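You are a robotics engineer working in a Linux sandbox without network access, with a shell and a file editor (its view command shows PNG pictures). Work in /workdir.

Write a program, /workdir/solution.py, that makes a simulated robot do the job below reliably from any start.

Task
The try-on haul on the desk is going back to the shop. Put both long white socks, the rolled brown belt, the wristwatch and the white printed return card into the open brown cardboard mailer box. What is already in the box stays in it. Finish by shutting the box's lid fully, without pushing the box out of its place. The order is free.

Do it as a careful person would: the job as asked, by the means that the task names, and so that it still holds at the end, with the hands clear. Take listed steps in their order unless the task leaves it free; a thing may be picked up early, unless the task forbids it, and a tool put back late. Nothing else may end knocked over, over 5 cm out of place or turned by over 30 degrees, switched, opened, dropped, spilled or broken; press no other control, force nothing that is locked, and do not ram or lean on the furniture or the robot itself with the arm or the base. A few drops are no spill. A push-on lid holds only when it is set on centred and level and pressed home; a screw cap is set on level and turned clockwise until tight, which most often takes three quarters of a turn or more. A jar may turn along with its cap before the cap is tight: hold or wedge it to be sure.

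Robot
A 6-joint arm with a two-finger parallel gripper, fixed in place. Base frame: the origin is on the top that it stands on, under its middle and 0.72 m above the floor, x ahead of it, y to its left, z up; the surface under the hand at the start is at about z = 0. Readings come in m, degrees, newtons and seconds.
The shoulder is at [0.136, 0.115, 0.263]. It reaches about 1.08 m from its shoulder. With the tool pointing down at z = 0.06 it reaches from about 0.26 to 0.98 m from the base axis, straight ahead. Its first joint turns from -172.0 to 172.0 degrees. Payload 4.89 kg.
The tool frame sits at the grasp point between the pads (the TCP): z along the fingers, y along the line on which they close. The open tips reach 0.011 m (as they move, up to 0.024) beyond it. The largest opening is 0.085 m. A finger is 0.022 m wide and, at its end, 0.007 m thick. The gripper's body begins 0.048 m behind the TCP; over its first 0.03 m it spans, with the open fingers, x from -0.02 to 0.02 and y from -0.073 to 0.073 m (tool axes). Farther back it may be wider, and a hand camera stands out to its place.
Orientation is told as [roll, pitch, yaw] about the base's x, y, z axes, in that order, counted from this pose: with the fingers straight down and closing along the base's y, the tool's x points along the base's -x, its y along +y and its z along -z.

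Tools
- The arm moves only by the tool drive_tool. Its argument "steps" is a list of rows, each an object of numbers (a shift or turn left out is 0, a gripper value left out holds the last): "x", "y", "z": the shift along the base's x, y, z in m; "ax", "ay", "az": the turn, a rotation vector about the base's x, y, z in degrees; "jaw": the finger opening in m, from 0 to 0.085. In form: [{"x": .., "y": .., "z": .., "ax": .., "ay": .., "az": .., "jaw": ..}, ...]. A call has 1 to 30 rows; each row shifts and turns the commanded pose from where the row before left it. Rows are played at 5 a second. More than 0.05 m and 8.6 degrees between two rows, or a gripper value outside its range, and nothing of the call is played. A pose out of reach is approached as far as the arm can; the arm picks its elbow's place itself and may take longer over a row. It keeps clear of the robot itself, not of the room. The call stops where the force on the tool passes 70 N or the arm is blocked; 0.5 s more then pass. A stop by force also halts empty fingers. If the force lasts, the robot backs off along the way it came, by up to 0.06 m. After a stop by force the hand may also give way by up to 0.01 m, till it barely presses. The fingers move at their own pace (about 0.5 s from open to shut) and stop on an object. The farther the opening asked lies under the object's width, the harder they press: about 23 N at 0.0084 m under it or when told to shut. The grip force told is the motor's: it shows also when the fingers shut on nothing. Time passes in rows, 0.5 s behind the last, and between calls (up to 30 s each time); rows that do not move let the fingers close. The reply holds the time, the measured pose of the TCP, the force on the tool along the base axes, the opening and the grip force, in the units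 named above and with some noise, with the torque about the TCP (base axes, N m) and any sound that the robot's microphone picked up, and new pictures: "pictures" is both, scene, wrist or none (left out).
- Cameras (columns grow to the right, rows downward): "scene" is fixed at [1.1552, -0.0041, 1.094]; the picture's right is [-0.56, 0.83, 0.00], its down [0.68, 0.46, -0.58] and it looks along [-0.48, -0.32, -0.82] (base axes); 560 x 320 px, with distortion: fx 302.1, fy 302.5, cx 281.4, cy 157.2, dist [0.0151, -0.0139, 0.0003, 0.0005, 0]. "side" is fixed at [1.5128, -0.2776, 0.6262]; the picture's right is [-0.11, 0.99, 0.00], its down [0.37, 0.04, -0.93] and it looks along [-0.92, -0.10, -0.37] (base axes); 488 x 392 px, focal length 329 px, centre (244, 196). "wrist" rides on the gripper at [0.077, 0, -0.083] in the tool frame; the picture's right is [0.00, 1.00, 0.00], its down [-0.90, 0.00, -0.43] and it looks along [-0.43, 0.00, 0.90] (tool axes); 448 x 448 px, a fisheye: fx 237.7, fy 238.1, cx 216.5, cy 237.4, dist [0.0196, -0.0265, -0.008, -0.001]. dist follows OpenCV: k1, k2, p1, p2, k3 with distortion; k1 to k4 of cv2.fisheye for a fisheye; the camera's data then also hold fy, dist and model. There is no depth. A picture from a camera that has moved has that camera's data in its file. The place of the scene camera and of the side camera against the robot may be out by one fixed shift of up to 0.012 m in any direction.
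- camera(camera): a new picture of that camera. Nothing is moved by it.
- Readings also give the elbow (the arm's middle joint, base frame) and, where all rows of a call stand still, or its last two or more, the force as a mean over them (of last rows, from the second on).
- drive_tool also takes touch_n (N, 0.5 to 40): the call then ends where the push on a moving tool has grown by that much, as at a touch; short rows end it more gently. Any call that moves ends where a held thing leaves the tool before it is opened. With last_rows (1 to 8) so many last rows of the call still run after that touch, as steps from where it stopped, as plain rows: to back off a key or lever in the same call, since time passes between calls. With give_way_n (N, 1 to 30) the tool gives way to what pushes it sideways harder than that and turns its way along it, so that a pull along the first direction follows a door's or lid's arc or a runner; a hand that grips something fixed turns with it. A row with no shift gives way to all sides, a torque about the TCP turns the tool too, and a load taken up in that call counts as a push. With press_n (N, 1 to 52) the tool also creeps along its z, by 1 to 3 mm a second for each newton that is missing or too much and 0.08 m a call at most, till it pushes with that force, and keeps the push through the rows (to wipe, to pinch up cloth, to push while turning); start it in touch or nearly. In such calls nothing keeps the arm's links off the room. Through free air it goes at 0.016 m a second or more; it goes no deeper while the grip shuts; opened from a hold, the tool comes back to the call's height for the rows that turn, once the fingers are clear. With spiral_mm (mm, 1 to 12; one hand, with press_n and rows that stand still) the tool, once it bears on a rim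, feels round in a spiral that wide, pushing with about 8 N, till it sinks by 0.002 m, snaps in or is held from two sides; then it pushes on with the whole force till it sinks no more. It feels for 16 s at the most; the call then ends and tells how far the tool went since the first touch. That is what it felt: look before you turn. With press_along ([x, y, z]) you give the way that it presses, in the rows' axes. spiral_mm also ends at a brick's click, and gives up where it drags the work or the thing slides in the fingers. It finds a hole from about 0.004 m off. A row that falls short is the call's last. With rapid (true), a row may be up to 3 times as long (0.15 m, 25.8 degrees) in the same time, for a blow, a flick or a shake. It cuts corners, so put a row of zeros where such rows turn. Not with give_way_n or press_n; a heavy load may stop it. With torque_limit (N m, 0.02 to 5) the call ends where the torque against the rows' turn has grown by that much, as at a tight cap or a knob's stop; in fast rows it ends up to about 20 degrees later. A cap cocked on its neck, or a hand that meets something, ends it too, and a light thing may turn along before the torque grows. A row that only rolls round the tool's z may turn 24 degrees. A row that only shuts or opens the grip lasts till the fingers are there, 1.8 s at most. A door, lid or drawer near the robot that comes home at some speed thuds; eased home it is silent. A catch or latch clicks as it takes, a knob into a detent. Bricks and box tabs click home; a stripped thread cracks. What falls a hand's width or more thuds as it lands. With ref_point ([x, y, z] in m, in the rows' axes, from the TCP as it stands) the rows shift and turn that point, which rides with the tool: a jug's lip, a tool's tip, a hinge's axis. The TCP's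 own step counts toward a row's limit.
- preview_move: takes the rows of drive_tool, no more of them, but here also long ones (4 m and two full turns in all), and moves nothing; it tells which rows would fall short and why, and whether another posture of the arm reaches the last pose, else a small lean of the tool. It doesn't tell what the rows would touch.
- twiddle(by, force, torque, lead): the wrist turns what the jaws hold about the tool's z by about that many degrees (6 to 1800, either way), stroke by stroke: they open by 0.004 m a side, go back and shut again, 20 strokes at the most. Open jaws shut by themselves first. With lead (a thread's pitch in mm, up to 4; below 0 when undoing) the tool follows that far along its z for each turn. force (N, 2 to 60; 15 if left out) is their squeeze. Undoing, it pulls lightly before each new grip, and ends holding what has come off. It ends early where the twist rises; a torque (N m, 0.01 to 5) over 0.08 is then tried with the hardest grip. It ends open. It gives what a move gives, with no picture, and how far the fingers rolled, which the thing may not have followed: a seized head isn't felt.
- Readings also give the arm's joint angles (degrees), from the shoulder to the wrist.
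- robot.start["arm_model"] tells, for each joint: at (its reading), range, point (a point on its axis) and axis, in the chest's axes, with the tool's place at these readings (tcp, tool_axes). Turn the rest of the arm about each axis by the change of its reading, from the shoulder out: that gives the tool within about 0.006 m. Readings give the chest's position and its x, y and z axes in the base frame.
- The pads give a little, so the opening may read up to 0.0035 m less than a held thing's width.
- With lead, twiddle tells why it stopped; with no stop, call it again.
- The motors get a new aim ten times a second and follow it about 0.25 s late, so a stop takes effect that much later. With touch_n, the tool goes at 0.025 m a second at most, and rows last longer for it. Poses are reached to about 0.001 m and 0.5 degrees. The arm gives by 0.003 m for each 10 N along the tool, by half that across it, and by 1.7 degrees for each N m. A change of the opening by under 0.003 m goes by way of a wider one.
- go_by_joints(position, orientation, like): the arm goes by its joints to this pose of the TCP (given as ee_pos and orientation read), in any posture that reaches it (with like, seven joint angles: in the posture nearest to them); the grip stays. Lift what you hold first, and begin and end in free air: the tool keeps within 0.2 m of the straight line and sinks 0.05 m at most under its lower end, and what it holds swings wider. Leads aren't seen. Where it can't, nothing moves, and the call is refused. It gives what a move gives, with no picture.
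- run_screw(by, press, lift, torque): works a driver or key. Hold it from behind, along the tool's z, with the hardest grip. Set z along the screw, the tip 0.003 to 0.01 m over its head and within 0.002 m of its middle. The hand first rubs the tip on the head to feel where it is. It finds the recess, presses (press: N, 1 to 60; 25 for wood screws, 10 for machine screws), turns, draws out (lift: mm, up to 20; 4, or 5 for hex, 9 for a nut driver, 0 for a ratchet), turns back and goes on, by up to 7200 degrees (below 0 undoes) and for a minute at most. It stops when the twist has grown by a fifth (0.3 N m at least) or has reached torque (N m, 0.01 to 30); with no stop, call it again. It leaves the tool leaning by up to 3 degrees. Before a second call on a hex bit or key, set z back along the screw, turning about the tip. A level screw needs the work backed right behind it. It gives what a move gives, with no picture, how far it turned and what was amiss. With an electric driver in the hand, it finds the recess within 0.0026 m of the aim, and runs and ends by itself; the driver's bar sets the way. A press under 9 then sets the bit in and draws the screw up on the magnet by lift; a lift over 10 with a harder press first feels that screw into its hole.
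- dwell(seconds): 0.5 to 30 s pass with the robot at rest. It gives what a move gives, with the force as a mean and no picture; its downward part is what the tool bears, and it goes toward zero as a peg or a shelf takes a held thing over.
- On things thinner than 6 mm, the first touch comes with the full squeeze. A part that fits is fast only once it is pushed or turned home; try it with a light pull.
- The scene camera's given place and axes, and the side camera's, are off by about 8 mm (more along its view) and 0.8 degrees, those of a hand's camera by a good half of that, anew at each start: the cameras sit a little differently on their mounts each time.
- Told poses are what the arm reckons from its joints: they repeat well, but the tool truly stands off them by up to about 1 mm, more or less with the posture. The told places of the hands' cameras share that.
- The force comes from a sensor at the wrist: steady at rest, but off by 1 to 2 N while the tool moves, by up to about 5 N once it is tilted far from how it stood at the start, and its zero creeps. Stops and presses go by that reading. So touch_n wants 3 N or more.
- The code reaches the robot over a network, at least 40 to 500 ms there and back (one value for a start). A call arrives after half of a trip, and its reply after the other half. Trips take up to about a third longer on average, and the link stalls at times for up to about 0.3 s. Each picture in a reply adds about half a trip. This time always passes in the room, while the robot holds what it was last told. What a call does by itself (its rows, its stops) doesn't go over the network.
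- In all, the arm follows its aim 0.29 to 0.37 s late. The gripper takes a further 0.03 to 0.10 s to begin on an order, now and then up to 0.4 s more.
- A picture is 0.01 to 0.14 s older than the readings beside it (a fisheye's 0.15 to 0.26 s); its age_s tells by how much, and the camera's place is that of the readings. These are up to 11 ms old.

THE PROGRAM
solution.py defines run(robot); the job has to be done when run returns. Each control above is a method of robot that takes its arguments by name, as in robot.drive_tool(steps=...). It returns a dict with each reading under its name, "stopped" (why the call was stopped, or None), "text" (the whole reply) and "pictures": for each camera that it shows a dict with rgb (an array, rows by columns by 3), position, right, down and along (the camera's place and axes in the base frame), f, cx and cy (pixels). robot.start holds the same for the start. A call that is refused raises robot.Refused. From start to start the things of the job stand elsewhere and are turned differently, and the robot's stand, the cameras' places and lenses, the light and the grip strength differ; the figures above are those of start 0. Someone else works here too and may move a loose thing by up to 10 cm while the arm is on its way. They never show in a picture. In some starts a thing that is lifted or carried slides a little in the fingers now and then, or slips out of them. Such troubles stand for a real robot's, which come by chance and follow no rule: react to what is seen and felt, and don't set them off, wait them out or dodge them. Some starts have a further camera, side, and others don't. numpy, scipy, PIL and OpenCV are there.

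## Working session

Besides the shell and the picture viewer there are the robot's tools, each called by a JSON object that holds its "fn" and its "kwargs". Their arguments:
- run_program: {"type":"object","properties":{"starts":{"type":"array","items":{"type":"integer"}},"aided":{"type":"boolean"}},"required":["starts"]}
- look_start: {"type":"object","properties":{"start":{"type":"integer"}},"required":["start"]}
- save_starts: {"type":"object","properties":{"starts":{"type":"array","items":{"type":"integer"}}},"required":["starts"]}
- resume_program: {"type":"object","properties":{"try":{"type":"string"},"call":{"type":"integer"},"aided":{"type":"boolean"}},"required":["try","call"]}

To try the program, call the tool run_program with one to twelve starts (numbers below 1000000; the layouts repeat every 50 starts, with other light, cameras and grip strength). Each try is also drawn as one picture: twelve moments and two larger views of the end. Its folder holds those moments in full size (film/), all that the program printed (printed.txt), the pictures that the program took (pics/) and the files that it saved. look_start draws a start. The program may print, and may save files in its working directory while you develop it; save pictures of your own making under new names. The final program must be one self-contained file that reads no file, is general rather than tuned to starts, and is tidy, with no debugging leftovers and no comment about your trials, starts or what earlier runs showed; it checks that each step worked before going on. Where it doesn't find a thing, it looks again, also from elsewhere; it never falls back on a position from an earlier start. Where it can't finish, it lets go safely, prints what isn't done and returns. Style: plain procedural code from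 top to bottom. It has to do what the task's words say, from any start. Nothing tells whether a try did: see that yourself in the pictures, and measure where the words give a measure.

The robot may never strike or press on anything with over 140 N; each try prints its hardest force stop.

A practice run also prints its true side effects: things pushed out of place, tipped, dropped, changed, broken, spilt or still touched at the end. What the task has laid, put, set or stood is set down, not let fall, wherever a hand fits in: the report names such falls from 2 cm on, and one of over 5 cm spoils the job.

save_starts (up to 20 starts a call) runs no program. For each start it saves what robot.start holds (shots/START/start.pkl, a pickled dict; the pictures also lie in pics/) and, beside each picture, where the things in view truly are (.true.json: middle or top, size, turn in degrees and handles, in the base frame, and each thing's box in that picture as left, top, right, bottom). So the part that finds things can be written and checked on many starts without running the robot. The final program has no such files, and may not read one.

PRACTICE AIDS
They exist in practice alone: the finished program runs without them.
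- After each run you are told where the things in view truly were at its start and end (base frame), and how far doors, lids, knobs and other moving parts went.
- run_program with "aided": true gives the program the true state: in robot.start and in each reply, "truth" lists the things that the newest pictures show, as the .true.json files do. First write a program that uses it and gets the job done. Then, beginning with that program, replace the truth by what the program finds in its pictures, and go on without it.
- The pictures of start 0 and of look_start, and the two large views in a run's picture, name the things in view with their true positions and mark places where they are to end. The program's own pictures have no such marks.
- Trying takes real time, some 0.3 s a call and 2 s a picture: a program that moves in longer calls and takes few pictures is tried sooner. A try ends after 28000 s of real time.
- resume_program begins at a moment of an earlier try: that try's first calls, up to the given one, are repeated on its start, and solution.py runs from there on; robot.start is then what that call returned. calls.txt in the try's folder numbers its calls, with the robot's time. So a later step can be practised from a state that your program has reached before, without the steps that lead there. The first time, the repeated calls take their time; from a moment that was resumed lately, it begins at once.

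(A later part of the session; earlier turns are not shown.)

{"fn": "run_program", "kwargs": {"starts": [40,41,42,43,44,45,46,47,48,49], "aided": false}}

```text
start 40: the program ran to its end; ended at 295 s after 137 calls; force stops 0; side effects: none; picture: runs/029_start40/film.png
truly, at the start (base frame, m): white sock middle [0.593, 0.131, 0.008], its own corners (two of the hem, then the upper outer ends) [[0.6, 0.326, 0.01], [0.521, 0.102, 0.009], [0.649, -0.061, 0.01], [0.693, -0.016, 0.011]], the middle of its top edge [0.603, 0.157, 0.006], 100% lying open; mailer box middle [0.905, 0.34, 0.048], turned -135.0 degrees; white sock middle [0.445, 0.035, 0.01], its own corners (two of the hem, then the upper outer ends) [[0.455, 0.223, 0.01], [0.376, -0.001, 0.009], [0.459, -0.055, 0.032], [0.514, -0.051, 0.026]], the middle of its top edge [0.458, 0.054, 0.006], 96% lying open; rolled belt middle [0.509, 0.567, 0.019], turned -129.0 degrees; wristwatch middle [0.323, 0.432, 0.014], turned 176.0 degrees; return card middle [0.753, -0.032, 0.0], its own corners [[0.767, 0.041, 0.0], [0.682, -0.053, 0.0], [0.739, -0.104, 0.0], [0.824, -0.01, 0.0]], 100% lying open; mailer lid middle [1.074, 0.171, 0.276], turned to 112.0 degrees (shut 0.0, open 112.0)
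truly, at the end (base frame, m): white sock middle [0.985, 0.256, 0.036], its own corners (two of the hem, then the upper outer ends) [[1.071, 0.308, 0.03], [0.887, 0.252, 0.035], [1.049, 0.302, 0.013], [1.04, 0.261, 0.007]], the middle of its top edge [0.955, 0.2, 0.044], 50% lying open; mailer box middle [0.905, 0.34, 0.048], turned -135.0 degrees; white sock middle [0.893, 0.346, 0.034], its own corners (two of the hem, then the upper outer ends) [[0.952, 0.385, 0.05], [0.81, 0.352, 0.026], [0.98, 0.39, 0.022], [1.0, 0.352, 0.033]], the middle of its top edge [0.847, 0.271, 0.04], 56% lying open; rolled belt middle [0.768, 0.348, 0.037], turned -117.0 degrees; wristwatch middle [0.876, 0.431, 0.035], turned -109.0 degrees; return card middle [0.998, 0.401, 0.037], its own corners [[0.985, 0.333, 0.063], [1.064, 0.416, 0.008], [1.01, 0.469, 0.011], [0.931, 0.386, 0.065]], 100% lying open; mailer lid middle [0.889, 0.356, 0.092], turned to -0.0 degrees (shut 0.0, open 112.0); navy shorts middle [0.915, 0.347, 0.013], its own corners (two of the hem, then the upper outer ends) [[0.969, 0.549, 0.006], [0.962, 0.543, 0.011], [0.871, 0.466, 0.015], [0.88, 0.466, 0.018]], the middle of its top edge [0.74, 0.327, 0.012], 30% lying open
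truly, parts that move: mailer lid turns from 0 (shut) to 112 (open) degrees: 112 at the start, -0 to 112 on the way, -0 at the end; wide desk drawer slides from 0 (shut) to 328 (open) mm: 0 at the start, 0 to 0 on the way, 0 at the end; chair-side left top drawer slides from 0 (shut) to 226 (open) mm: 0 at the start, 0 to 0 on the way, 0 at the end; parcel scale tare button slides from 0 (shut) to 2 (open) mm: -0 at the start, -0 to -0 on the way, -0 at the end; left top desk drawer slides from 0 (shut) to 367 (open) mm: 0 at the start, 0 to 0 on the way, 0 at the end
the lid is shut

start 41: the program ran to its end; ended at 341 s after 155 calls; force stops 0; side effects: none; picture: runs/029_start41/film.png
truly, at the start (base frame, m): white sock middle [0.558, 0.095, 0.008], its own corners (two of the hem, then the upper outer ends) [[0.565, 0.291, 0.01], [0.485, 0.067, 0.009], [0.613, -0.096, 0.01], [0.657, -0.052, 0.011]], the middle of its top edge [0.568, 0.121, 0.006], 100% lying open; mailer box middle [0.87, 0.304, 0.048], turned -135.0 degrees; white sock middle [0.41, 0.0, 0.01], its own corners (two of the hem, then the upper outer ends) [[0.42, 0.188, 0.01], [0.341, -0.036, 0.009], [0.423, -0.09, 0.032], [0.479, -0.086, 0.026]], the middle of its top edge [0.423, 0.019, 0.006], 96% lying open; rolled belt middle [0.502, 0.574, 0.019], turned -176.0 degrees; wristwatch middle [0.254, 0.356, 0.014], turned -88.0 degrees; return card middle [0.718, -0.067, 0.0], its own corners [[0.732, 0.006, 0.0], [0.647, -0.089, 0.0], [0.703, -0.14, 0.0], [0.788, -0.045, 0.0]], 100% lying open; mailer lid middle [1.039, 0.135, 0.276], turned to 112.0 degrees (shut 0.0, open 112.0)
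truly, at the end (base frame, m): white sock middle [0.942, 0.221, 0.038], its own corners (two of the hem, then the upper outer ends) [[1.02, 0.274, 0.046], [0.847, 0.217, 0.033], [1.021, 0.271, 0.008], [1.018, 0.229, 0.007]], the middle of its top edge [0.906, 0.156, 0.045], 52% lying open; mailer box middle [0.87, 0.304, 0.048], turned -135.0 degrees; white sock middle [0.849, 0.303, 0.035], its own corners (two of the hem, then the upper outer ends) [[0.91, 0.34, 0.048], [0.769, 0.308, 0.025], [0.913, 0.344, 0.022], [0.938, 0.309, 0.024]], the middle of its top edge [0.808, 0.234, 0.044], 54% lying open; rolled belt middle [0.758, 0.349, 0.039], turned 29.0 degrees; wristwatch middle [0.841, 0.429, 0.029], turned 91.0 degrees; return card middle [0.943, 0.359, 0.037], its own corners [[0.934, 0.289, 0.061], [1.009, 0.378, 0.01], [0.952, 0.428, 0.013], [0.877, 0.34, 0.065]], 98% lying open; mailer lid middle [0.854, 0.32, 0.092], turned to -0.0 degrees (shut 0.0, open 112.0); tape measure middle [0.657, 0.29, 0.037], turned -135.0 degrees; navy shorts middle [0.877, 0.311, 0.014], its own corners (two of the hem, then the upper outer ends) [[0.928, 0.512, 0.006], [0.92, 0.505, 0.012], [0.826, 0.426, 0.013], [0.821, 0.421, 0.015]], the middle of its top edge [0.702, 0.291, 0.015], 29% lying open
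truly, parts that move: mailer lid turns from 0 (shut) to 112 (open) degrees: 112 at the start, -0 to 112 on the way, -0 at the end; wide desk drawer slides from 0 (shut) to 328 (open) mm: 0 at the start, 0 to 0 on the way, 0 at the end; parcel scale tare button slides from 0 (shut) to 2 (open) mm: -0 at the start, -0 to -0 on the way, -0 at the end; left top desk drawer slides from 0 (shut) to 367 (open) mm: 0 at the start, 0 to 0 on the way, 0 at the end; left middle desk drawer slides from 0 (shut) to 367 (open) mm: 0 at the start, 0 to 0 on the way, 0 at the end
the belt: it is no longer where it was
the lid is shut

start 42: the program ran to its end; ended at 308 s after 143 calls; force stops 0; side effects: none; picture: runs/029_start42/film.png
truly, at the start (base frame, m): white sock middle [0.327, 0.462, 0.008], its own corners (two of the hem, then the upper outer ends) [[0.194, 0.605, 0.01], [0.296, 0.39, 0.009], [0.502, 0.366, 0.01], [0.502, 0.428, 0.011]], the middle of its top edge [0.316, 0.487, 0.006], 100% lying open; mailer box middle [0.4, 0.83, 0.048], turned -90.0 degrees; white sock middle [0.29, 0.29, 0.01], its own corners (two of the hem, then the upper outer ends) [[0.164, 0.43, 0.01], [0.266, 0.215, 0.009], [0.363, 0.236, 0.032], [0.399, 0.278, 0.026]], the middle of its top edge [0.286, 0.312, 0.006], 96% lying open; rolled belt middle [0.052, 0.854, 0.019], turned -166.0 degrees; wristwatch middle [0.111, 0.641, 0.014], turned 124.0 degrees; return card middle [0.555, 0.46, 0.0], its own corners [[0.514, 0.521, 0.0], [0.52, 0.395, 0.0], [0.596, 0.399, 0.0], [0.59, 0.525, 0.0]], 100% lying open; mailer lid middle [0.639, 0.83, 0.276], turned to 112.0 degrees (shut 0.0, open 112.0)
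truly, at the end (base frame, m): white sock middle [0.51, 0.846, 0.037], its own corners (two of the hem, then the upper outer ends) [[0.534, 1.005, 0.025], [0.482, 0.847, 0.048], [0.448, 0.81, 0.029], [0.506, 0.811, 0.035]], the middle of its top edge [0.534, 0.846, 0.053], 59% lying open; mailer box middle [0.4, 0.83, 0.048], turned -90.0 degrees; white sock middle [0.384, 0.823, 0.033], its own corners (two of the hem, then the upper outer ends) [[0.4, 0.892, 0.047], [0.318, 0.771, 0.027], [0.407, 0.912, 0.022], [0.45, 0.904, 0.026]], the middle of its top edge [0.402, 0.737, 0.037], 55% lying open; rolled belt middle [0.309, 0.707, 0.037], turned 144.0 degrees; wristwatch middle [0.285, 0.896, 0.024], turned -143.0 degrees; return card middle [0.41, 0.941, 0.036], its own corners [[0.449, 0.883, 0.063], [0.447, 0.998, 0.008], [0.371, 0.998, 0.01], [0.373, 0.883, 0.065]], 93% lying open; mailer lid middle [0.377, 0.83, 0.092], turned to -0.0 degrees (shut 0.0, open 112.0); navy shorts middle [0.402, 0.84, 0.014], its own corners (two of the hem, then the upper outer ends) [[0.292, 1.014, 0.006], [0.292, 1.005, 0.011], [0.289, 0.882, 0.014], [0.292, 0.885, 0.038]], the middle of its top edge [0.292, 0.707, 0.017], 30% lying open; parcel scale tare button middle [0.184, 1.13, 0.019], slid to -0.0 (shut 0.0, open 0.002)
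truly, parts that move: mailer lid turns from 0 (shut) to 112 (open) degrees: 112 at the start, -0 to 112 on the way, -0 at the end; wide desk drawer slides from 0 (shut) to 328 (open) mm: 0 at the start, 0 to 0 on the way, 0 at the end; parcel scale tare button slides from 0 (shut) to 2 (open) mm: -0 at the start, -0 to -0 on the way, -0 at the end
the lid is shut

start 43: the program ran to its end; ended at 292 s after 141 calls; force stops 0; side effects: none; picture: runs/029_start43/film.png
truly, at the start (base frame, m): white sock middle [0.327, 0.462, 0.008], its own corners (two of the hem, then the upper outer ends) [[0.194, 0.605, 0.01], [0.296, 0.39, 0.009], [0.502, 0.366, 0.01], [0.502, 0.428, 0.011]], the middle of its top edge [0.316, 0.487, 0.006], 100% lying open; mailer box middle [0.4, 0.83, 0.048], turned -90.0 degrees; white sock middle [0.29, 0.29, 0.01], its own corners (two of the hem, then the upper outer ends) [[0.164, 0.43, 0.01], [0.266, 0.215, 0.009], [0.363, 0.235, 0.032], [0.399, 0.278, 0.026]], the middle of its top edge [0.286, 0.312, 0.006], 96% lying open; rolled belt middle [0.061, 0.767, 0.019], turned -169.0 degrees; wristwatch middle [-0.03, 0.285, 0.014], turned 40.0 degrees; return card middle [0.555, 0.46, 0.0], its own corners [[0.514, 0.521, 0.0], [0.52, 0.394, 0.0], [0.596, 0.398, 0.0], [0.59, 0.525, 0.0]], 100% lying open; mailer lid middle [0.639, 0.83, 0.276], turned to 112.0 degrees (shut 0.0, open 112.0)
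truly, at the end (base frame, m): white sock middle [0.517, 0.826, 0.036], its own corners (two of the hem, then the upper outer ends) [[0.546, 0.916, 0.033], [0.449, 0.754, 0.039], [0.527, 0.905, 0.007], [0.556, 0.872, 0.007]], the middle of its top edge [0.534, 0.763, 0.039], 47% lying open; mailer box middle [0.4, 0.83, 0.048], turned -90.0 degrees; white sock middle [0.387, 0.823, 0.034], its own corners (two of the hem, then the upper outer ends) [[0.412, 0.889, 0.05], [0.319, 0.768, 0.023], [0.412, 0.909, 0.022], [0.457, 0.902, 0.03]], the middle of its top edge [0.403, 0.741, 0.04], 56% lying open; rolled belt middle [0.294, 0.729, 0.036], turned -84.0 degrees; wristwatch middle [0.311, 0.886, 0.033], turned -65.0 degrees; return card middle [0.402, 0.939, 0.035], its own corners [[0.428, 0.875, 0.062], [0.451, 0.989, 0.01], [0.377, 1.004, 0.009], [0.353, 0.89, 0.06]], 99% lying open; mailer lid middle [0.378, 0.83, 0.092], turned to -0.0 degrees (shut 0.0, open 112.0); tape measure middle [0.26, 0.67, 0.037], turned -90.0 degrees; navy shorts middle [0.402, 0.843, 0.014], its own corners (two of the hem, then the upper outer ends) [[0.295, 1.022, 0.006], [0.295, 1.013, 0.011], [0.285, 0.894, 0.015], [0.295, 0.894, 0.017]], the middle of its top edge [0.293, 0.704, 0.013], 29% lying open; parcel scale tare button middle [0.184, 1.13, 0.019], slid to -0.0 (shut 0.0, open 0.002)
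truly, parts that move: mailer lid turns from 0 (shut) to 112 (open) degrees: 112 at the start, -0 to 112 on the way, -0 at the end; parcel scale tare button slides from 0 (shut) to 2 (open) mm: -0 at the start, -0 to -0 on the way, -0 at the end
the lid is shut

start 44: the program ran to its end; ended at 327 s after 140 calls; force stops 0; side effects: none; picture: runs/029_start44/film.png
truly, at the start (base frame, m): white sock middle [0.522, 0.06, 0.008], its own corners (two of the hem, then the upper outer ends) [[0.529, 0.255, 0.01], [0.45, 0.031, 0.009], [0.578, -0.131, 0.01], [0.622, -0.087, 0.011]], the middle of its top edge [0.532, 0.086, 0.006], 100% lying open; mailer box middle [0.834, 0.269, 0.048], turned -135.0 degrees; white sock middle [0.374, -0.035, 0.01], its own corners (two of the hem, then the upper outer ends) [[0.385, 0.153, 0.01], [0.305, -0.071, 0.009], [0.388, -0.125, 0.032], [0.443, -0.121, 0.026]], the middle of its top edge [0.388, -0.017, 0.006], 96% lying open; rolled belt middle [0.281, 0.365, 0.019], turned 66.0 degrees; wristwatch middle [0.358, 0.239, 0.014], turned -177.0 degrees; return card middle [0.682, -0.102, 0.0], its own corners [[0.697, -0.03, 0.0], [0.612, -0.124, 0.0], [0.668, -0.175, 0.0], [0.753, -0.081, 0.0]], 100% lying open; mailer lid middle [1.003, 0.1, 0.276], turned to 112.0 degrees (shut 0.0, open 112.0)
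truly, at the end (base frame, m): white sock middle [0.916, 0.187, 0.035], its own corners (two of the hem, then the upper outer ends) [[1.002, 0.231, 0.032], [0.819, 0.184, 0.041], [0.972, 0.224, 0.007], [0.974, 0.186, 0.007]], the middle of its top edge [0.883, 0.129, 0.034], 48% lying open; mailer box middle [0.834, 0.269, 0.048], turned -135.0 degrees; white sock middle [0.835, 0.266, 0.034], its own corners (two of the hem, then the upper outer ends) [[0.902, 0.31, 0.04], [0.747, 0.273, 0.027], [0.94, 0.313, 0.026], [0.945, 0.261, 0.047]], the middle of its top edge [0.791, 0.2, 0.043], 57% lying open; rolled belt middle [0.727, 0.314, 0.037], turned 30.0 degrees; wristwatch middle [0.817, 0.347, 0.034], turned -25.0 degrees; return card middle [0.924, 0.329, 0.036], its own corners [[0.911, 0.261, 0.061], [0.992, 0.347, 0.015], [0.936, 0.398, 0.011], [0.855, 0.312, 0.056]], 98% lying open; mailer lid middle [0.818, 0.285, 0.092], turned to -0.0 degrees (shut 0.0, open 112.0); tape measure middle [0.622, 0.255, 0.037], turned -135.0 degrees; navy shorts middle [0.844, 0.282, 0.013], its own corners (two of the hem, then the upper outer ends) [[0.895, 0.483, 0.006], [0.888, 0.478, 0.01], [0.795, 0.403, 0.018], [0.802, 0.409, 0.021]], the middle of its top edge [0.67, 0.261, 0.015], 29% lying open
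truly, parts that move: mailer lid turns from 0 (shut) to 112 (open) degrees: 112 at the start, -0 to 112 on the way, -0 at the end; wide desk drawer slides from 0 (shut) to 328 (open) mm: 0 at the start, 0 to 0 on the way, 0 at the end; chair-side left top drawer slides from 0 (shut) to 226 (open) mm: 0 at the start, 0 to 0 on the way, 0 at the end; left top desk drawer slides from 0 (shut) to 367 (open) mm: 0 at the start, 0 to 0 on the way, 0 at the end; parcel scale tare button slides from 0 (shut) to 2 (open) mm: -0 at the start, -0 to -0 on the way, -0 at the end
the lid is shut

start 45: the program ran to its end; ended at 309 s after 140 calls; force stops 0; side effects: none; picture: runs/029_start45/film.png
truly, at the start (base frame, m): white sock middle [0.558, 0.095, 0.008], its own corners (two of the hem, then the upper outer ends) [[0.565, 0.291, 0.01], [0.485, 0.067, 0.009], [0.613, -0.096, 0.01], [0.657, -0.052, 0.011]], the middle of its top edge [0.568, 0.121, 0.006], 100% lying open; mailer box middle [0.87, 0.304, 0.048], turned -135.0 degrees; white sock middle [0.41, 0.0, 0.01], its own corners (two of the hem, then the upper outer ends) [[0.42, 0.188, 0.01], [0.341, -0.036, 0.009], [0.423, -0.09, 0.032], [0.479, -0.086, 0.026]], the middle of its top edge [0.423, 0.019, 0.006], 96% lying open; rolled belt middle [0.69, 0.549, 0.019], turned -41.0 degrees; wristwatch middle [0.362, 0.454, 0.014], turned 16.0 degrees; return card middle [0.718, -0.067, 0.0], its own corners [[0.732, 0.006, 0.0], [0.647, -0.089, 0.0], [0.703, -0.14, 0.0], [0.788, -0.045, 0.0]], 100% lying open; mailer lid middle [1.039, 0.135, 0.276], turned to 112.0 degrees (shut 0.0, open 112.0)
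truly, at the end (base frame, m): white sock middle [0.944, 0.215, 0.037], its own corners (two of the hem, then the upper outer ends) [[1.033, 0.254, 0.04], [0.847, 0.215, 0.038], [1.015, 0.27, 0.01], [1.014, 0.227, 0.006]], the middle of its top edge [0.908, 0.153, 0.042], 48% lying open; mailer box middle [0.87, 0.304, 0.048], turned -135.0 degrees; white sock middle [0.855, 0.305, 0.033], its own corners (two of the hem, then the upper outer ends) [[0.913, 0.361, 0.039], [0.771, 0.306, 0.025], [0.931, 0.335, 0.022], [0.959, 0.303, 0.033]], the middle of its top edge [0.815, 0.231, 0.043], 57% lying open; rolled belt middle [0.752, 0.343, 0.036], turned 42.0 degrees; wristwatch middle [0.828, 0.402, 0.034], turned 167.0 degrees; return card middle [0.95, 0.358, 0.036], its own corners [[0.937, 0.291, 0.063], [1.018, 0.375, 0.012], [0.963, 0.427, 0.012], [0.881, 0.342, 0.06]], 99% lying open; mailer lid middle [0.854, 0.32, 0.092], turned to -0.0 degrees (shut 0.0, open 112.0); tape measure middle [0.658, 0.29, 0.037], turned -135.0 degrees; navy shorts middle [0.88, 0.311, 0.014], its own corners (two of the hem, then the upper outer ends) [[0.933, 0.512, 0.006], [0.926, 0.506, 0.011], [0.834, 0.428, 0.015], [0.844, 0.424, 0.018]], the middle of its top edge [0.704, 0.293, 0.011], 30% lying open
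truly, parts that move: mailer lid turns from 0 (shut) to 112 (open) degrees: 112 at the start, 0 to 112 on the way, -0 at the end; chair-side left top drawer slides from 0 (shut) to 226 (open) mm: 0 at the start, 0 to 0 on the way, 0 at the end; parcel scale tare button slides from 0 (shut) to 2 (open) mm: -0 at the start, -0 to -0 on the way, -0 at the end
the lid is shut

start 46: the program ran to its end; ended at 297 s after 137 calls; force stops 0; side effects: none; picture: runs/029_start46/film.png
truly, at the start (base frame, m): white sock middle [0.327, 0.462, 0.008], its own corners (two of the hem, then the upper outer ends) [[0.194, 0.605, 0.01], [0.296, 0.39, 0.009], [0.502, 0.366, 0.01], [0.502, 0.428, 0.011]], the middle of its top edge [0.316, 0.487, 0.006], 100% lying open; mailer box middle [0.4, 0.83, 0.048], turned -90.0 degrees; white sock middle [0.29, 0.29, 0.01], its own corners (two of the hem, then the upper outer ends) [[0.164, 0.43, 0.01], [0.266, 0.215, 0.009], [0.363, 0.235, 0.032], [0.399, 0.278, 0.026]], the middle of its top edge [0.286, 0.312, 0.006], 96% lying open; rolled belt middle [0.077, 0.843, 0.019], turned 84.0 degrees; wristwatch middle [0.131, 0.555, 0.014], turned 132.0 degrees; return card middle [0.555, 0.46, 0.0], its own corners [[0.514, 0.521, 0.0], [0.52, 0.394, 0.0], [0.596, 0.398, 0.0], [0.59, 0.525, 0.0]], 100% lying open; mailer lid middle [0.639, 0.83, 0.276], turned to 112.0 degrees (shut 0.0, open 112.0)
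truly, at the end (base frame, m): white sock middle [0.517, 0.823, 0.037], its own corners (two of the hem, then the upper outer ends) [[0.542, 0.917, 0.02], [0.451, 0.753, 0.045], [0.532, 0.901, 0.01], [0.555, 0.869, 0.007]], the middle of its top edge [0.535, 0.763, 0.036], 44% lying open; mailer box middle [0.4, 0.83, 0.048], turned -90.0 degrees; white sock middle [0.393, 0.824, 0.033], its own corners (two of the hem, then the upper outer ends) [[0.4, 0.908, 0.041], [0.331, 0.76, 0.023], [0.421, 0.912, 0.022], [0.463, 0.905, 0.033]], the middle of its top edge [0.417, 0.748, 0.04], 58% lying open; rolled belt middle [0.295, 0.744, 0.034], turned -71.0 degrees; wristwatch middle [0.296, 0.87, 0.029], turned -51.0 degrees; return card middle [0.418, 0.948, 0.03], its own corners [[0.46, 0.891, 0.052], [0.452, 1.009, 0.005], [0.376, 1.005, 0.009], [0.384, 0.888, 0.056]], 99% lying open; mailer lid middle [0.378, 0.83, 0.092], turned to -0.0 degrees (shut 0.0, open 112.0); navy shorts middle [0.407, 0.841, 0.014], its own corners (two of the hem, then the upper outer ends) [[0.304, 1.019, 0.006], [0.305, 1.01, 0.012], [0.299, 0.896, 0.015], [0.311, 0.901, 0.019]], the middle of its top edge [0.292, 0.708, 0.011], 29% lying open; parcel scale tare button middle [0.184, 1.13, 0.019], slid to -0.0 (shut 0.0, open 0.002)
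truly, parts that move: mailer lid turns from 0 (shut) to 112 (open) degrees: 112 at the start, -0 to 112 on the way, -0 at the end; parcel scale tare button slides from 0 (shut) to 2 (open) mm: -0 at the start, -0 to -0 on the way, -0 at the end; left top desk drawer slides from 0 (shut) to 367 (open) mm: 0 at the start, 0 to 0 on the way, 0 at the end
the lid is shut

start 47: the program ran to its end; ended at 311 s after 137 calls; force stops 0; side effects: none; picture: runs/029_start47/film.png
truly, at the start (base frame, m): white sock middle [0.522, 0.06, 0.008], its own corners (two of the hem, then the upper outer ends) [[0.529, 0.255, 0.01], [0.45, 0.031, 0.009], [0.578, -0.131, 0.01], [0.622, -0.087, 0.011]], the middle of its top edge [0.532, 0.086, 0.006], 100% lying open; mailer box middle [0.834, 0.269, 0.048], turned -135.0 degrees; white sock middle [0.374, -0.035, 0.01], its own corners (two of the hem, then the upper outer ends) [[0.385, 0.153, 0.01], [0.305, -0.071, 0.009], [0.388, -0.125, 0.032], [0.443, -0.121, 0.026]], the middle of its top edge [0.388, -0.017, 0.006], 96% lying open; rolled belt middle [0.458, 0.543, 0.019], turned 55.0 degrees; wristwatch middle [0.426, 0.272, 0.014], turned -154.0 degrees; return card middle [0.682, -0.102, 0.0], its own corners [[0.697, -0.03, 0.0], [0.612, -0.124, 0.0], [0.668, -0.175, 0.0], [0.753, -0.081, 0.0]], 100% lying open; mailer lid middle [1.003, 0.1, 0.276], turned to 112.0 degrees (shut 0.0, open 112.0)
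truly, at the end (base frame, m): white sock middle [0.914, 0.188, 0.038], its own corners (two of the hem, then the upper outer ends) [[0.986, 0.242, 0.049], [0.823, 0.185, 0.035], [0.974, 0.228, 0.007], [0.98, 0.191, 0.007]], the middle of its top edge [0.879, 0.12, 0.04], 50% lying open; mailer box middle [0.834, 0.269, 0.048], turned -135.0 degrees; white sock middle [0.833, 0.264, 0.033], its own corners (two of the hem, then the upper outer ends) [[0.895, 0.308, 0.039], [0.747, 0.272, 0.029], [0.925, 0.292, 0.025], [0.945, 0.266, 0.048]], the middle of its top edge [0.786, 0.192, 0.043], 57% lying open; rolled belt middle [0.703, 0.275, 0.037], turned -118.0 degrees; wristwatch middle [0.808, 0.361, 0.035], turned -4.0 degrees; return card middle [0.924, 0.336, 0.032], its own corners [[0.904, 0.269, 0.057], [0.995, 0.347, 0.014], [0.945, 0.403, 0.009], [0.853, 0.325, 0.05]], 100% lying open; mailer lid middle [0.818, 0.285, 0.092], turned to -0.0 degrees (shut 0.0, open 112.0); navy shorts middle [0.844, 0.276, 0.013], its own corners (two of the hem, then the upper outer ends) [[0.897, 0.478, 0.006], [0.89, 0.472, 0.011], [0.798, 0.396, 0.015], [0.804, 0.394, 0.018]], the middle of its top edge [0.669, 0.257, 0.01], 30% lying open; parcel scale tare button middle [0.894, 0.634, 0.019], slid to -0.0 (shut 0.0, open 0.002)
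truly, parts that move: mailer lid turns from 0 (shut) to 112 (open) degrees: 112 at the start, -0 to 112 on the way, -0 at the end; wide desk drawer slides from 0 (shut) to 328 (open) mm: 0 at the start, 0 to 0 on the way, 0 at the end; parcel scale tare button slides from 0 (shut) to 2 (open) mm: -0 at the start, -0 to -0 on the way, -0 at the end
the lid is shut

start 48: the program ran to its end; ended at 298 s after 141 calls; force stops 0; side effects: none; picture: runs/029_start48/film.png
truly, at the start (base frame, m): white sock middle [0.558, 0.095, 0.008], its own corners (two of the hem, then the upper outer ends) [[0.565, 0.291, 0.01], [0.485, 0.067, 0.009], [0.613, -0.096, 0.01], [0.657, -0.052, 0.011]], the middle of its top edge [0.568, 0.121, 0.006], 100% lying open; mailer box middle [0.87, 0.304, 0.048], turned -135.0 degrees; white sock middle [0.41, 0.0, 0.01], its own corners (two of the hem, then the upper outer ends) [[0.42, 0.188, 0.01], [0.341, -0.036, 0.009], [0.423, -0.09, 0.032], [0.479, -0.086, 0.026]], the middle of its top edge [0.423, 0.019, 0.006], 96% lying open; rolled belt middle [0.398, 0.333, 0.019], turned -74.0 degrees; wristwatch middle [0.272, 0.184, 0.014], turned -39.0 degrees; return card middle [0.718, -0.067, 0.0], its own corners [[0.732, 0.006, 0.0], [0.647, -0.089, 0.0], [0.703, -0.14, 0.0], [0.788, -0.045, 0.0]], 100% lying open; mailer lid middle [1.039, 0.135, 0.276], turned to 112.0 degrees (shut 0.0, open 112.0)
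truly, at the end (base frame, m): white sock middle [0.948, 0.218, 0.037], its own corners (two of the hem, then the upper outer ends) [[1.022, 0.272, 0.049], [0.857, 0.211, 0.041], [1.006, 0.261, 0.007], [1.008, 0.22, 0.007]], the middle of its top edge [0.916, 0.149, 0.035], 48% lying open; mailer box middle [0.87, 0.304, 0.048], turned -135.0 degrees; white sock middle [0.859, 0.302, 0.034], its own corners (two of the hem, then the upper outer ends) [[0.917, 0.349, 0.041], [0.777, 0.309, 0.025], [0.952, 0.327, 0.024], [0.97, 0.301, 0.04]], the middle of its top edge [0.813, 0.232, 0.044], 56% lying open; rolled belt middle [0.745, 0.333, 0.035], turned 69.0 degrees; wristwatch middle [0.822, 0.404, 0.028], turned -101.0 degrees; return card middle [0.945, 0.357, 0.038], its own corners [[0.939, 0.288, 0.065], [1.01, 0.379, 0.012], [0.95, 0.426, 0.013], [0.879, 0.335, 0.064]], 99% lying open; mailer lid middle [0.854, 0.32, 0.092], turned to -0.0 degrees (shut 0.0, open 112.0); navy shorts middle [0.882, 0.308, 0.014], its own corners (two of the hem, then the upper outer ends) [[0.935, 0.507, 0.006], [0.928, 0.5, 0.012], [0.846, 0.42, 0.013], [0.855, 0.416, 0.024]], the middle of its top edge [0.708, 0.291, 0.011], 28% lying open
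truly, parts that move: mailer lid turns from 0 (shut) to 112 (open) degrees: 112 at the start, -0 to 112 on the way, -0 at the end; wide desk drawer slides from 0 (shut) to 328 (open) mm: 0 at the start, 0 to 0 on the way, 0 at the end
the lid is shut

start 49: the program ran to its end; ended at 315 s after 144 calls; force stops 0; side effects: none; picture: runs/029_start49/film.png
truly, at the start (base frame, m): white sock middle [0.522, 0.06, 0.008], its own corners (two of the hem, then the upper outer ends) [[0.53, 0.255, 0.01], [0.45, 0.031, 0.009], [0.578, -0.131, 0.01], [0.622, -0.087, 0.011]], the middle of its top edge [0.532, 0.086, 0.006], 100% lying open; mailer box middle [0.834, 0.269, 0.048], turned -135.0 degrees; white sock middle [0.374, -0.035, 0.01], its own corners (two of the hem, then the upper outer ends) [[0.385, 0.153, 0.01], [0.305, -0.071, 0.009], [0.388, -0.126, 0.032], [0.443, -0.121, 0.026]], the middle of its top edge [0.388, -0.017, 0.006], 96% lying open; rolled belt middle [0.537, 0.399, 0.019], turned -71.0 degrees; wristwatch middle [0.45, 0.492, 0.014], turned -138.0 degrees; return card middle [0.682, -0.103, 0.0], its own corners [[0.697, -0.03, 0.0], [0.612, -0.124, 0.0], [0.668, -0.175, 0.0], [0.753, -0.081, 0.0]], 100% lying open; mailer lid middle [1.003, 0.1, 0.276], turned to 112.0 degrees (shut 0.0, open 112.0)
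truly, at the end (base frame, m): white sock middle [0.916, 0.186, 0.036], its own corners (two of the hem, then the upper outer ends) [[0.994, 0.226, 0.044], [0.827, 0.189, 0.037], [0.978, 0.234, 0.007], [0.984, 0.194, 0.007]], the middle of its top edge [0.877, 0.117, 0.038], 49% lying open; mailer box middle [0.834, 0.269, 0.048], turned -135.0 degrees; white sock middle [0.821, 0.282, 0.033], its own corners (two of the hem, then the upper outer ends) [[0.878, 0.315, 0.048], [0.743, 0.295, 0.024], [0.896, 0.313, 0.022], [0.924, 0.28, 0.03]], the middle of its top edge [0.773, 0.206, 0.035], 54% lying open; rolled belt middle [0.703, 0.286, 0.039], turned -111.0 degrees; wristwatch middle [0.826, 0.402, 0.028], turned -40.0 degrees; return card middle [0.931, 0.345, 0.031], its own corners [[0.93, 0.274, 0.052], [0.994, 0.373, 0.004], [0.932, 0.416, 0.01], [0.868, 0.317, 0.057]], 100% lying open; mailer lid middle [0.818, 0.285, 0.092], turned to -0.0 degrees (shut 0.0, open 112.0); navy shorts middle [0.845, 0.278, 0.014], its own corners (two of the hem, then the upper outer ends) [[0.897, 0.481, 0.006], [0.889, 0.474, 0.011], [0.798, 0.398, 0.017], [0.807, 0.4, 0.019]], the middle of its top edge [0.671, 0.256, 0.017], 30% lying open
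truly, parts that move: mailer lid turns from 0 (shut) to 112 (open) degrees: 112 at the start, -0 to 112 on the way, -0 at the end; left top desk drawer slides from 0 (shut) to 367 (open) mm: 0 at the start, 0 to 0 on the way, 0 at the end; parcel scale tare button slides from 0 (shut) to 2 (open) mm: -0 at the start, -0 to -0 on the way, -0 at the end
the lid is shut
```

```bash
cd /workdir; ls runs/029_start41; for s in 40 41 42 43 44 45 46 47 48 49; do echo "$s: $(tr '\n' '|' < runs/029_start$s/printed.txt)"; done
python3 - <<'E'
import numpy as np
# reported end places: box (x, y, turn), then sock, sock, belt, watch, card middles; then sock and card corners
R={40:((.905,.34,-135),[(.985,.256,.036),(.893,.346,.034),(.768,.348,.037),(.876,.431,.035),(.998,.401,.037)],[(1.071,.308,.03),(.887,.252,.035),(1.04,.261,.007),(.81,.352,.026),(.985,.333,.063),(1.064,.416,.008),(1.01,.469,.011),(.931,.386,.065)]),
41:((.87,.304,-135),[(.942,.221,.038),(.849,.303,.035),(.758,.349,.039),(.841,.429,.029),(.943,.359,.037)],[(1.02,.274,.046),(.847,.217,.033),(1.018,.229,.007),(.769,.308,.025),(1.009,.378,.01),(.952,.428,.013),(.877,.34,.065)]),
42:((.4,.83,-90),[(.51,.846,.037),(.384,.823,.033),(.309,.707,.037),(.285,.896,.024),(.41,.941,.036)],[(.534,1.005,.025),(.402,.737,.037),(.447,.998,.008),(.371,.998,.01),(.373,.883,.065)]),
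43:((.4,.83,-90),[(.517,.826,.036),(.387,.823,.034),(.294,.729,.036),(.311,.886,.033),(.402,.939,.035)],[(.556,.872,.007),(.546,.916,.033),(.377,1.004,.009),(.428,.875,.062)]),
44:((.834,.269,-135),[(.916,.187,.035),(.835,.266,.034),(.727,.314,.037),(.817,.347,.034),(.924,.329,.036)],[(1.002,.231,.032),(.974,.186,.007),(.992,.347,.015),(.936,.398,.011),(.911,.261,.061)]),
45:((.87,.304,-135),[(.944,.215,.037),(.855,.305,.033),(.752,.343,.036),(.828,.402,.034),(.95,.358,.036)],[(1.033,.254,.04),(1.014,.227,.006),(1.018,.375,.012),(.963,.427,.012),(.937,.291,.063)]),
46:((.4,.83,-90),[(.517,.823,.037),(.393,.824,.033),(.295,.744,.034),(.296,.87,.029),(.418,.948,.03)],[(.555,.869,.007),(.452,1.009,.005),(.384,.888,.056)]),
47:((.834,.269,-135),[(.914,.188,.038),(.833,.264,.033),(.703,.275,.037),(.808,.361,.035),(.924,.336,.032)],[(.986,.242,.049),(.98,.191,.007),(.995,.347,.014),(.945,.403,.009),(.904,.269,.057)]),
48:((.87,.304,-135),[(.948,.218,.037),(.859,.302,.034),(.745,.333,.035),(.822,.404,.028),(.945,.357,.038)],[(1.022,.272,.049),(1.008,.22,.007),(1.01,.379,.012),(.95,.426,.013),(.939,.288,.065)]),
49:((.834,.269,-135),[(.916,.186,.036),(.821,.282,.033),(.703,.286,.039),(.826,.402,.028),(.931,.345,.031)],[(.994,.226,.044),(.984,.194,.007),(.994,.373,.004),(.932,.416,.01),(.868,.317,.057)])}
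for s,((x,y,a),mid,cor) in R.items():
    c,n=np.cos(np.radians(a)),np.sin(np.radians(a))
    f=lambda P:np.abs((np.array(P)-[x,y,0])@np.array([[c,-n,0],[n,c,0],[0,0,1]]))
    print(s,'middles max',f(mid).max(0).round(3),'corners max',f(cor).max(0).round(3),'inside:',bool((f(mid+cor)<[.2,.17,.095]).all()))
E
```

```text
calls.txt
film
film.png
pics
printed.txt
solution.py
40: the lid is shut|
41: the belt: it is no longer where it was|the lid is shut|
42: the lid is shut|
43: the lid is shut|
44: the lid is shut|
45: the lid is shut|
46: the lid is shut|
47: the lid is shut|
48: the lid is shut|
49: the lid is shut|
40 middles max [0.109 0.116 0.037] corners max [0.166 0.151 0.065] inside: True
41 middles max [0.091 0.111 0.039] corners max [0.151 0.158 0.065] inside: True
42 middles max [0.123 0.115 0.037] corners max [0.175 0.134 0.065] inside: True
43 middles max [0.109 0.117 0.036] corners max [0.174 0.156 0.062] inside: True
44 middles max [0.106 0.116 0.037] corners max [0.167 0.158 0.061] inside: True
45 middles max [0.095 0.115 0.037] corners max [0.155 0.156 0.063] inside: True
46 middles max [0.118 0.117 0.037] corners max [0.179 0.155 0.056] inside: True
47 middles max [0.111 0.114 0.038] corners max [0.173 0.158 0.057] inside: True
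48 middles max [0.091 0.116 0.038] corners max [0.152 0.157 0.065] inside: True
49 middles max [0.122 0.117 0.039] corners max [0.187 0.159 0.057] inside: True
```

View /workdir/runs/029_start41/film.png

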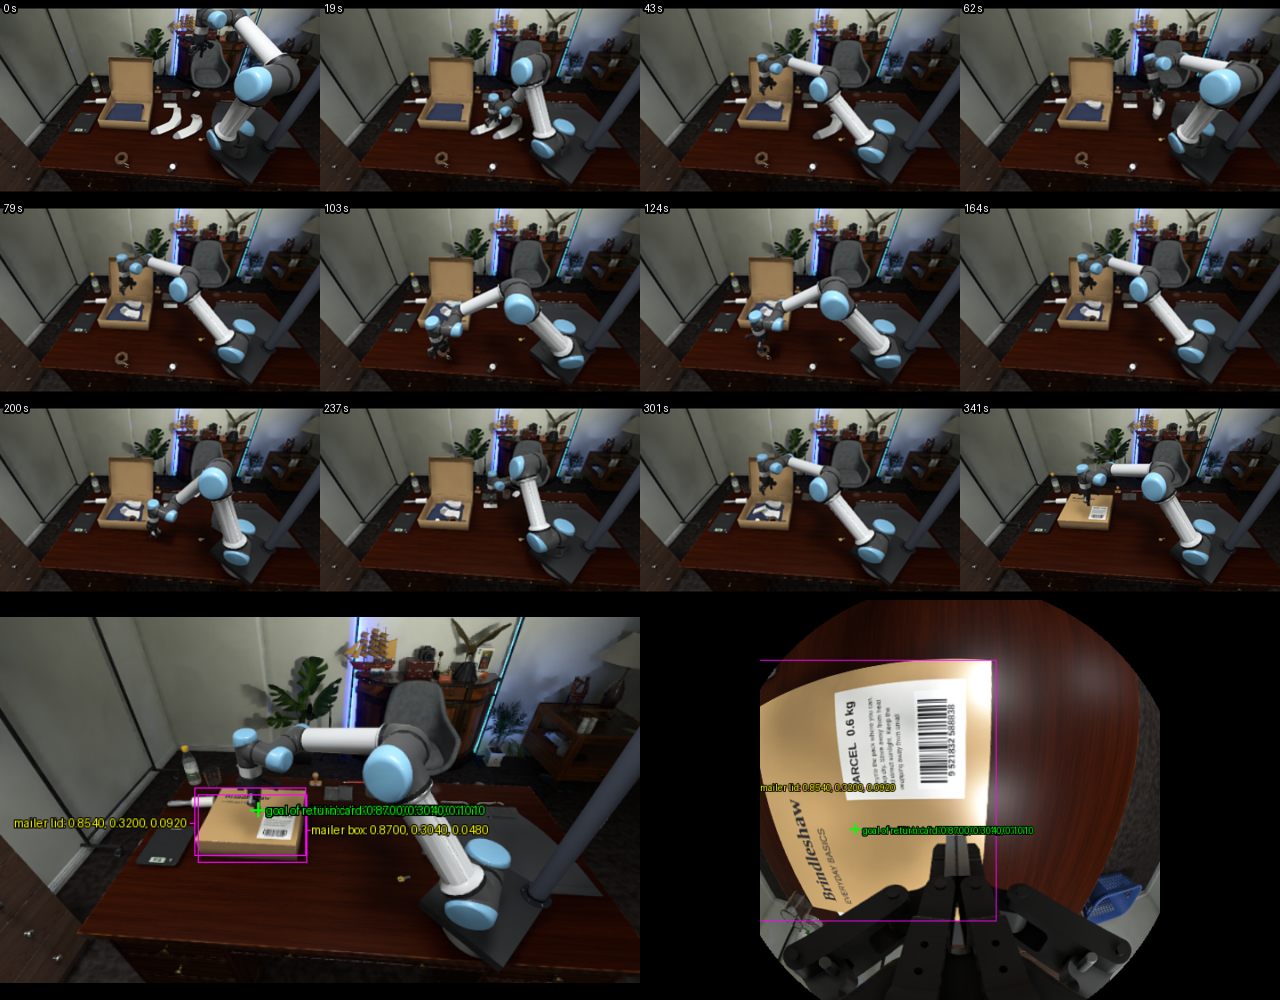

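View /workdir/runs/029_start42/film.png

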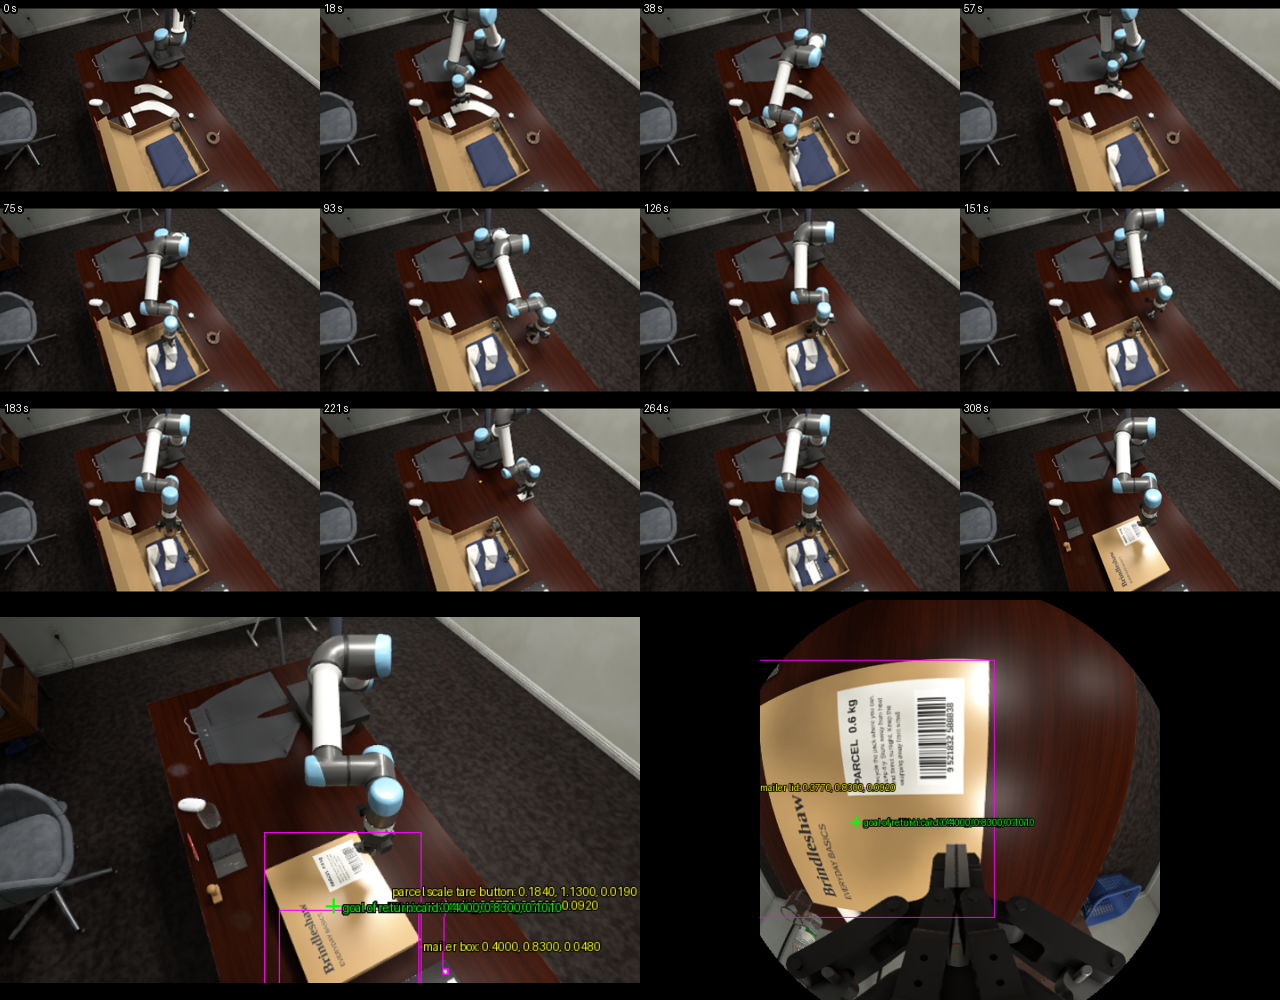

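```bash
cd /workdir; cmp solution.py runs/029_start49/solution.py && echo identical; tail -25 solution.py
```

```text
identical
    return 'still outside'


def run(robot):
    state.update({'robot': robot, 'model': robot.start['arm_model'], 'chest': np.array(robot.start['chest position']),
                  'gains': {}, 'white': {}, 'way back': None, 'slips': [], 'tried': [], 'misses': 0})
    note(robot.start)
    left = [(kind, 'still outside') for kind in ('sock', 'sock', 'belt', 'watch', 'card')]
    shut = False
    try:
        find_box()
        for _ in range(2):
            for entry in list(left):
                place = pack(entry[0])
                left.remove(entry)
                if place != 'in the box':
                    left.append((entry[0], place))
        if all(place != 'still outside' for _, place in left):
            shut = shut_lid()
    except Mishap as mishap:
        print('stopped: %s' % mishap)
        let_go()
    for kind, place in left:
        print('not done: the %s is %s' % (kind, place))
    print('the lid is shut' if shut else 'not done: the lid is not shut')
```

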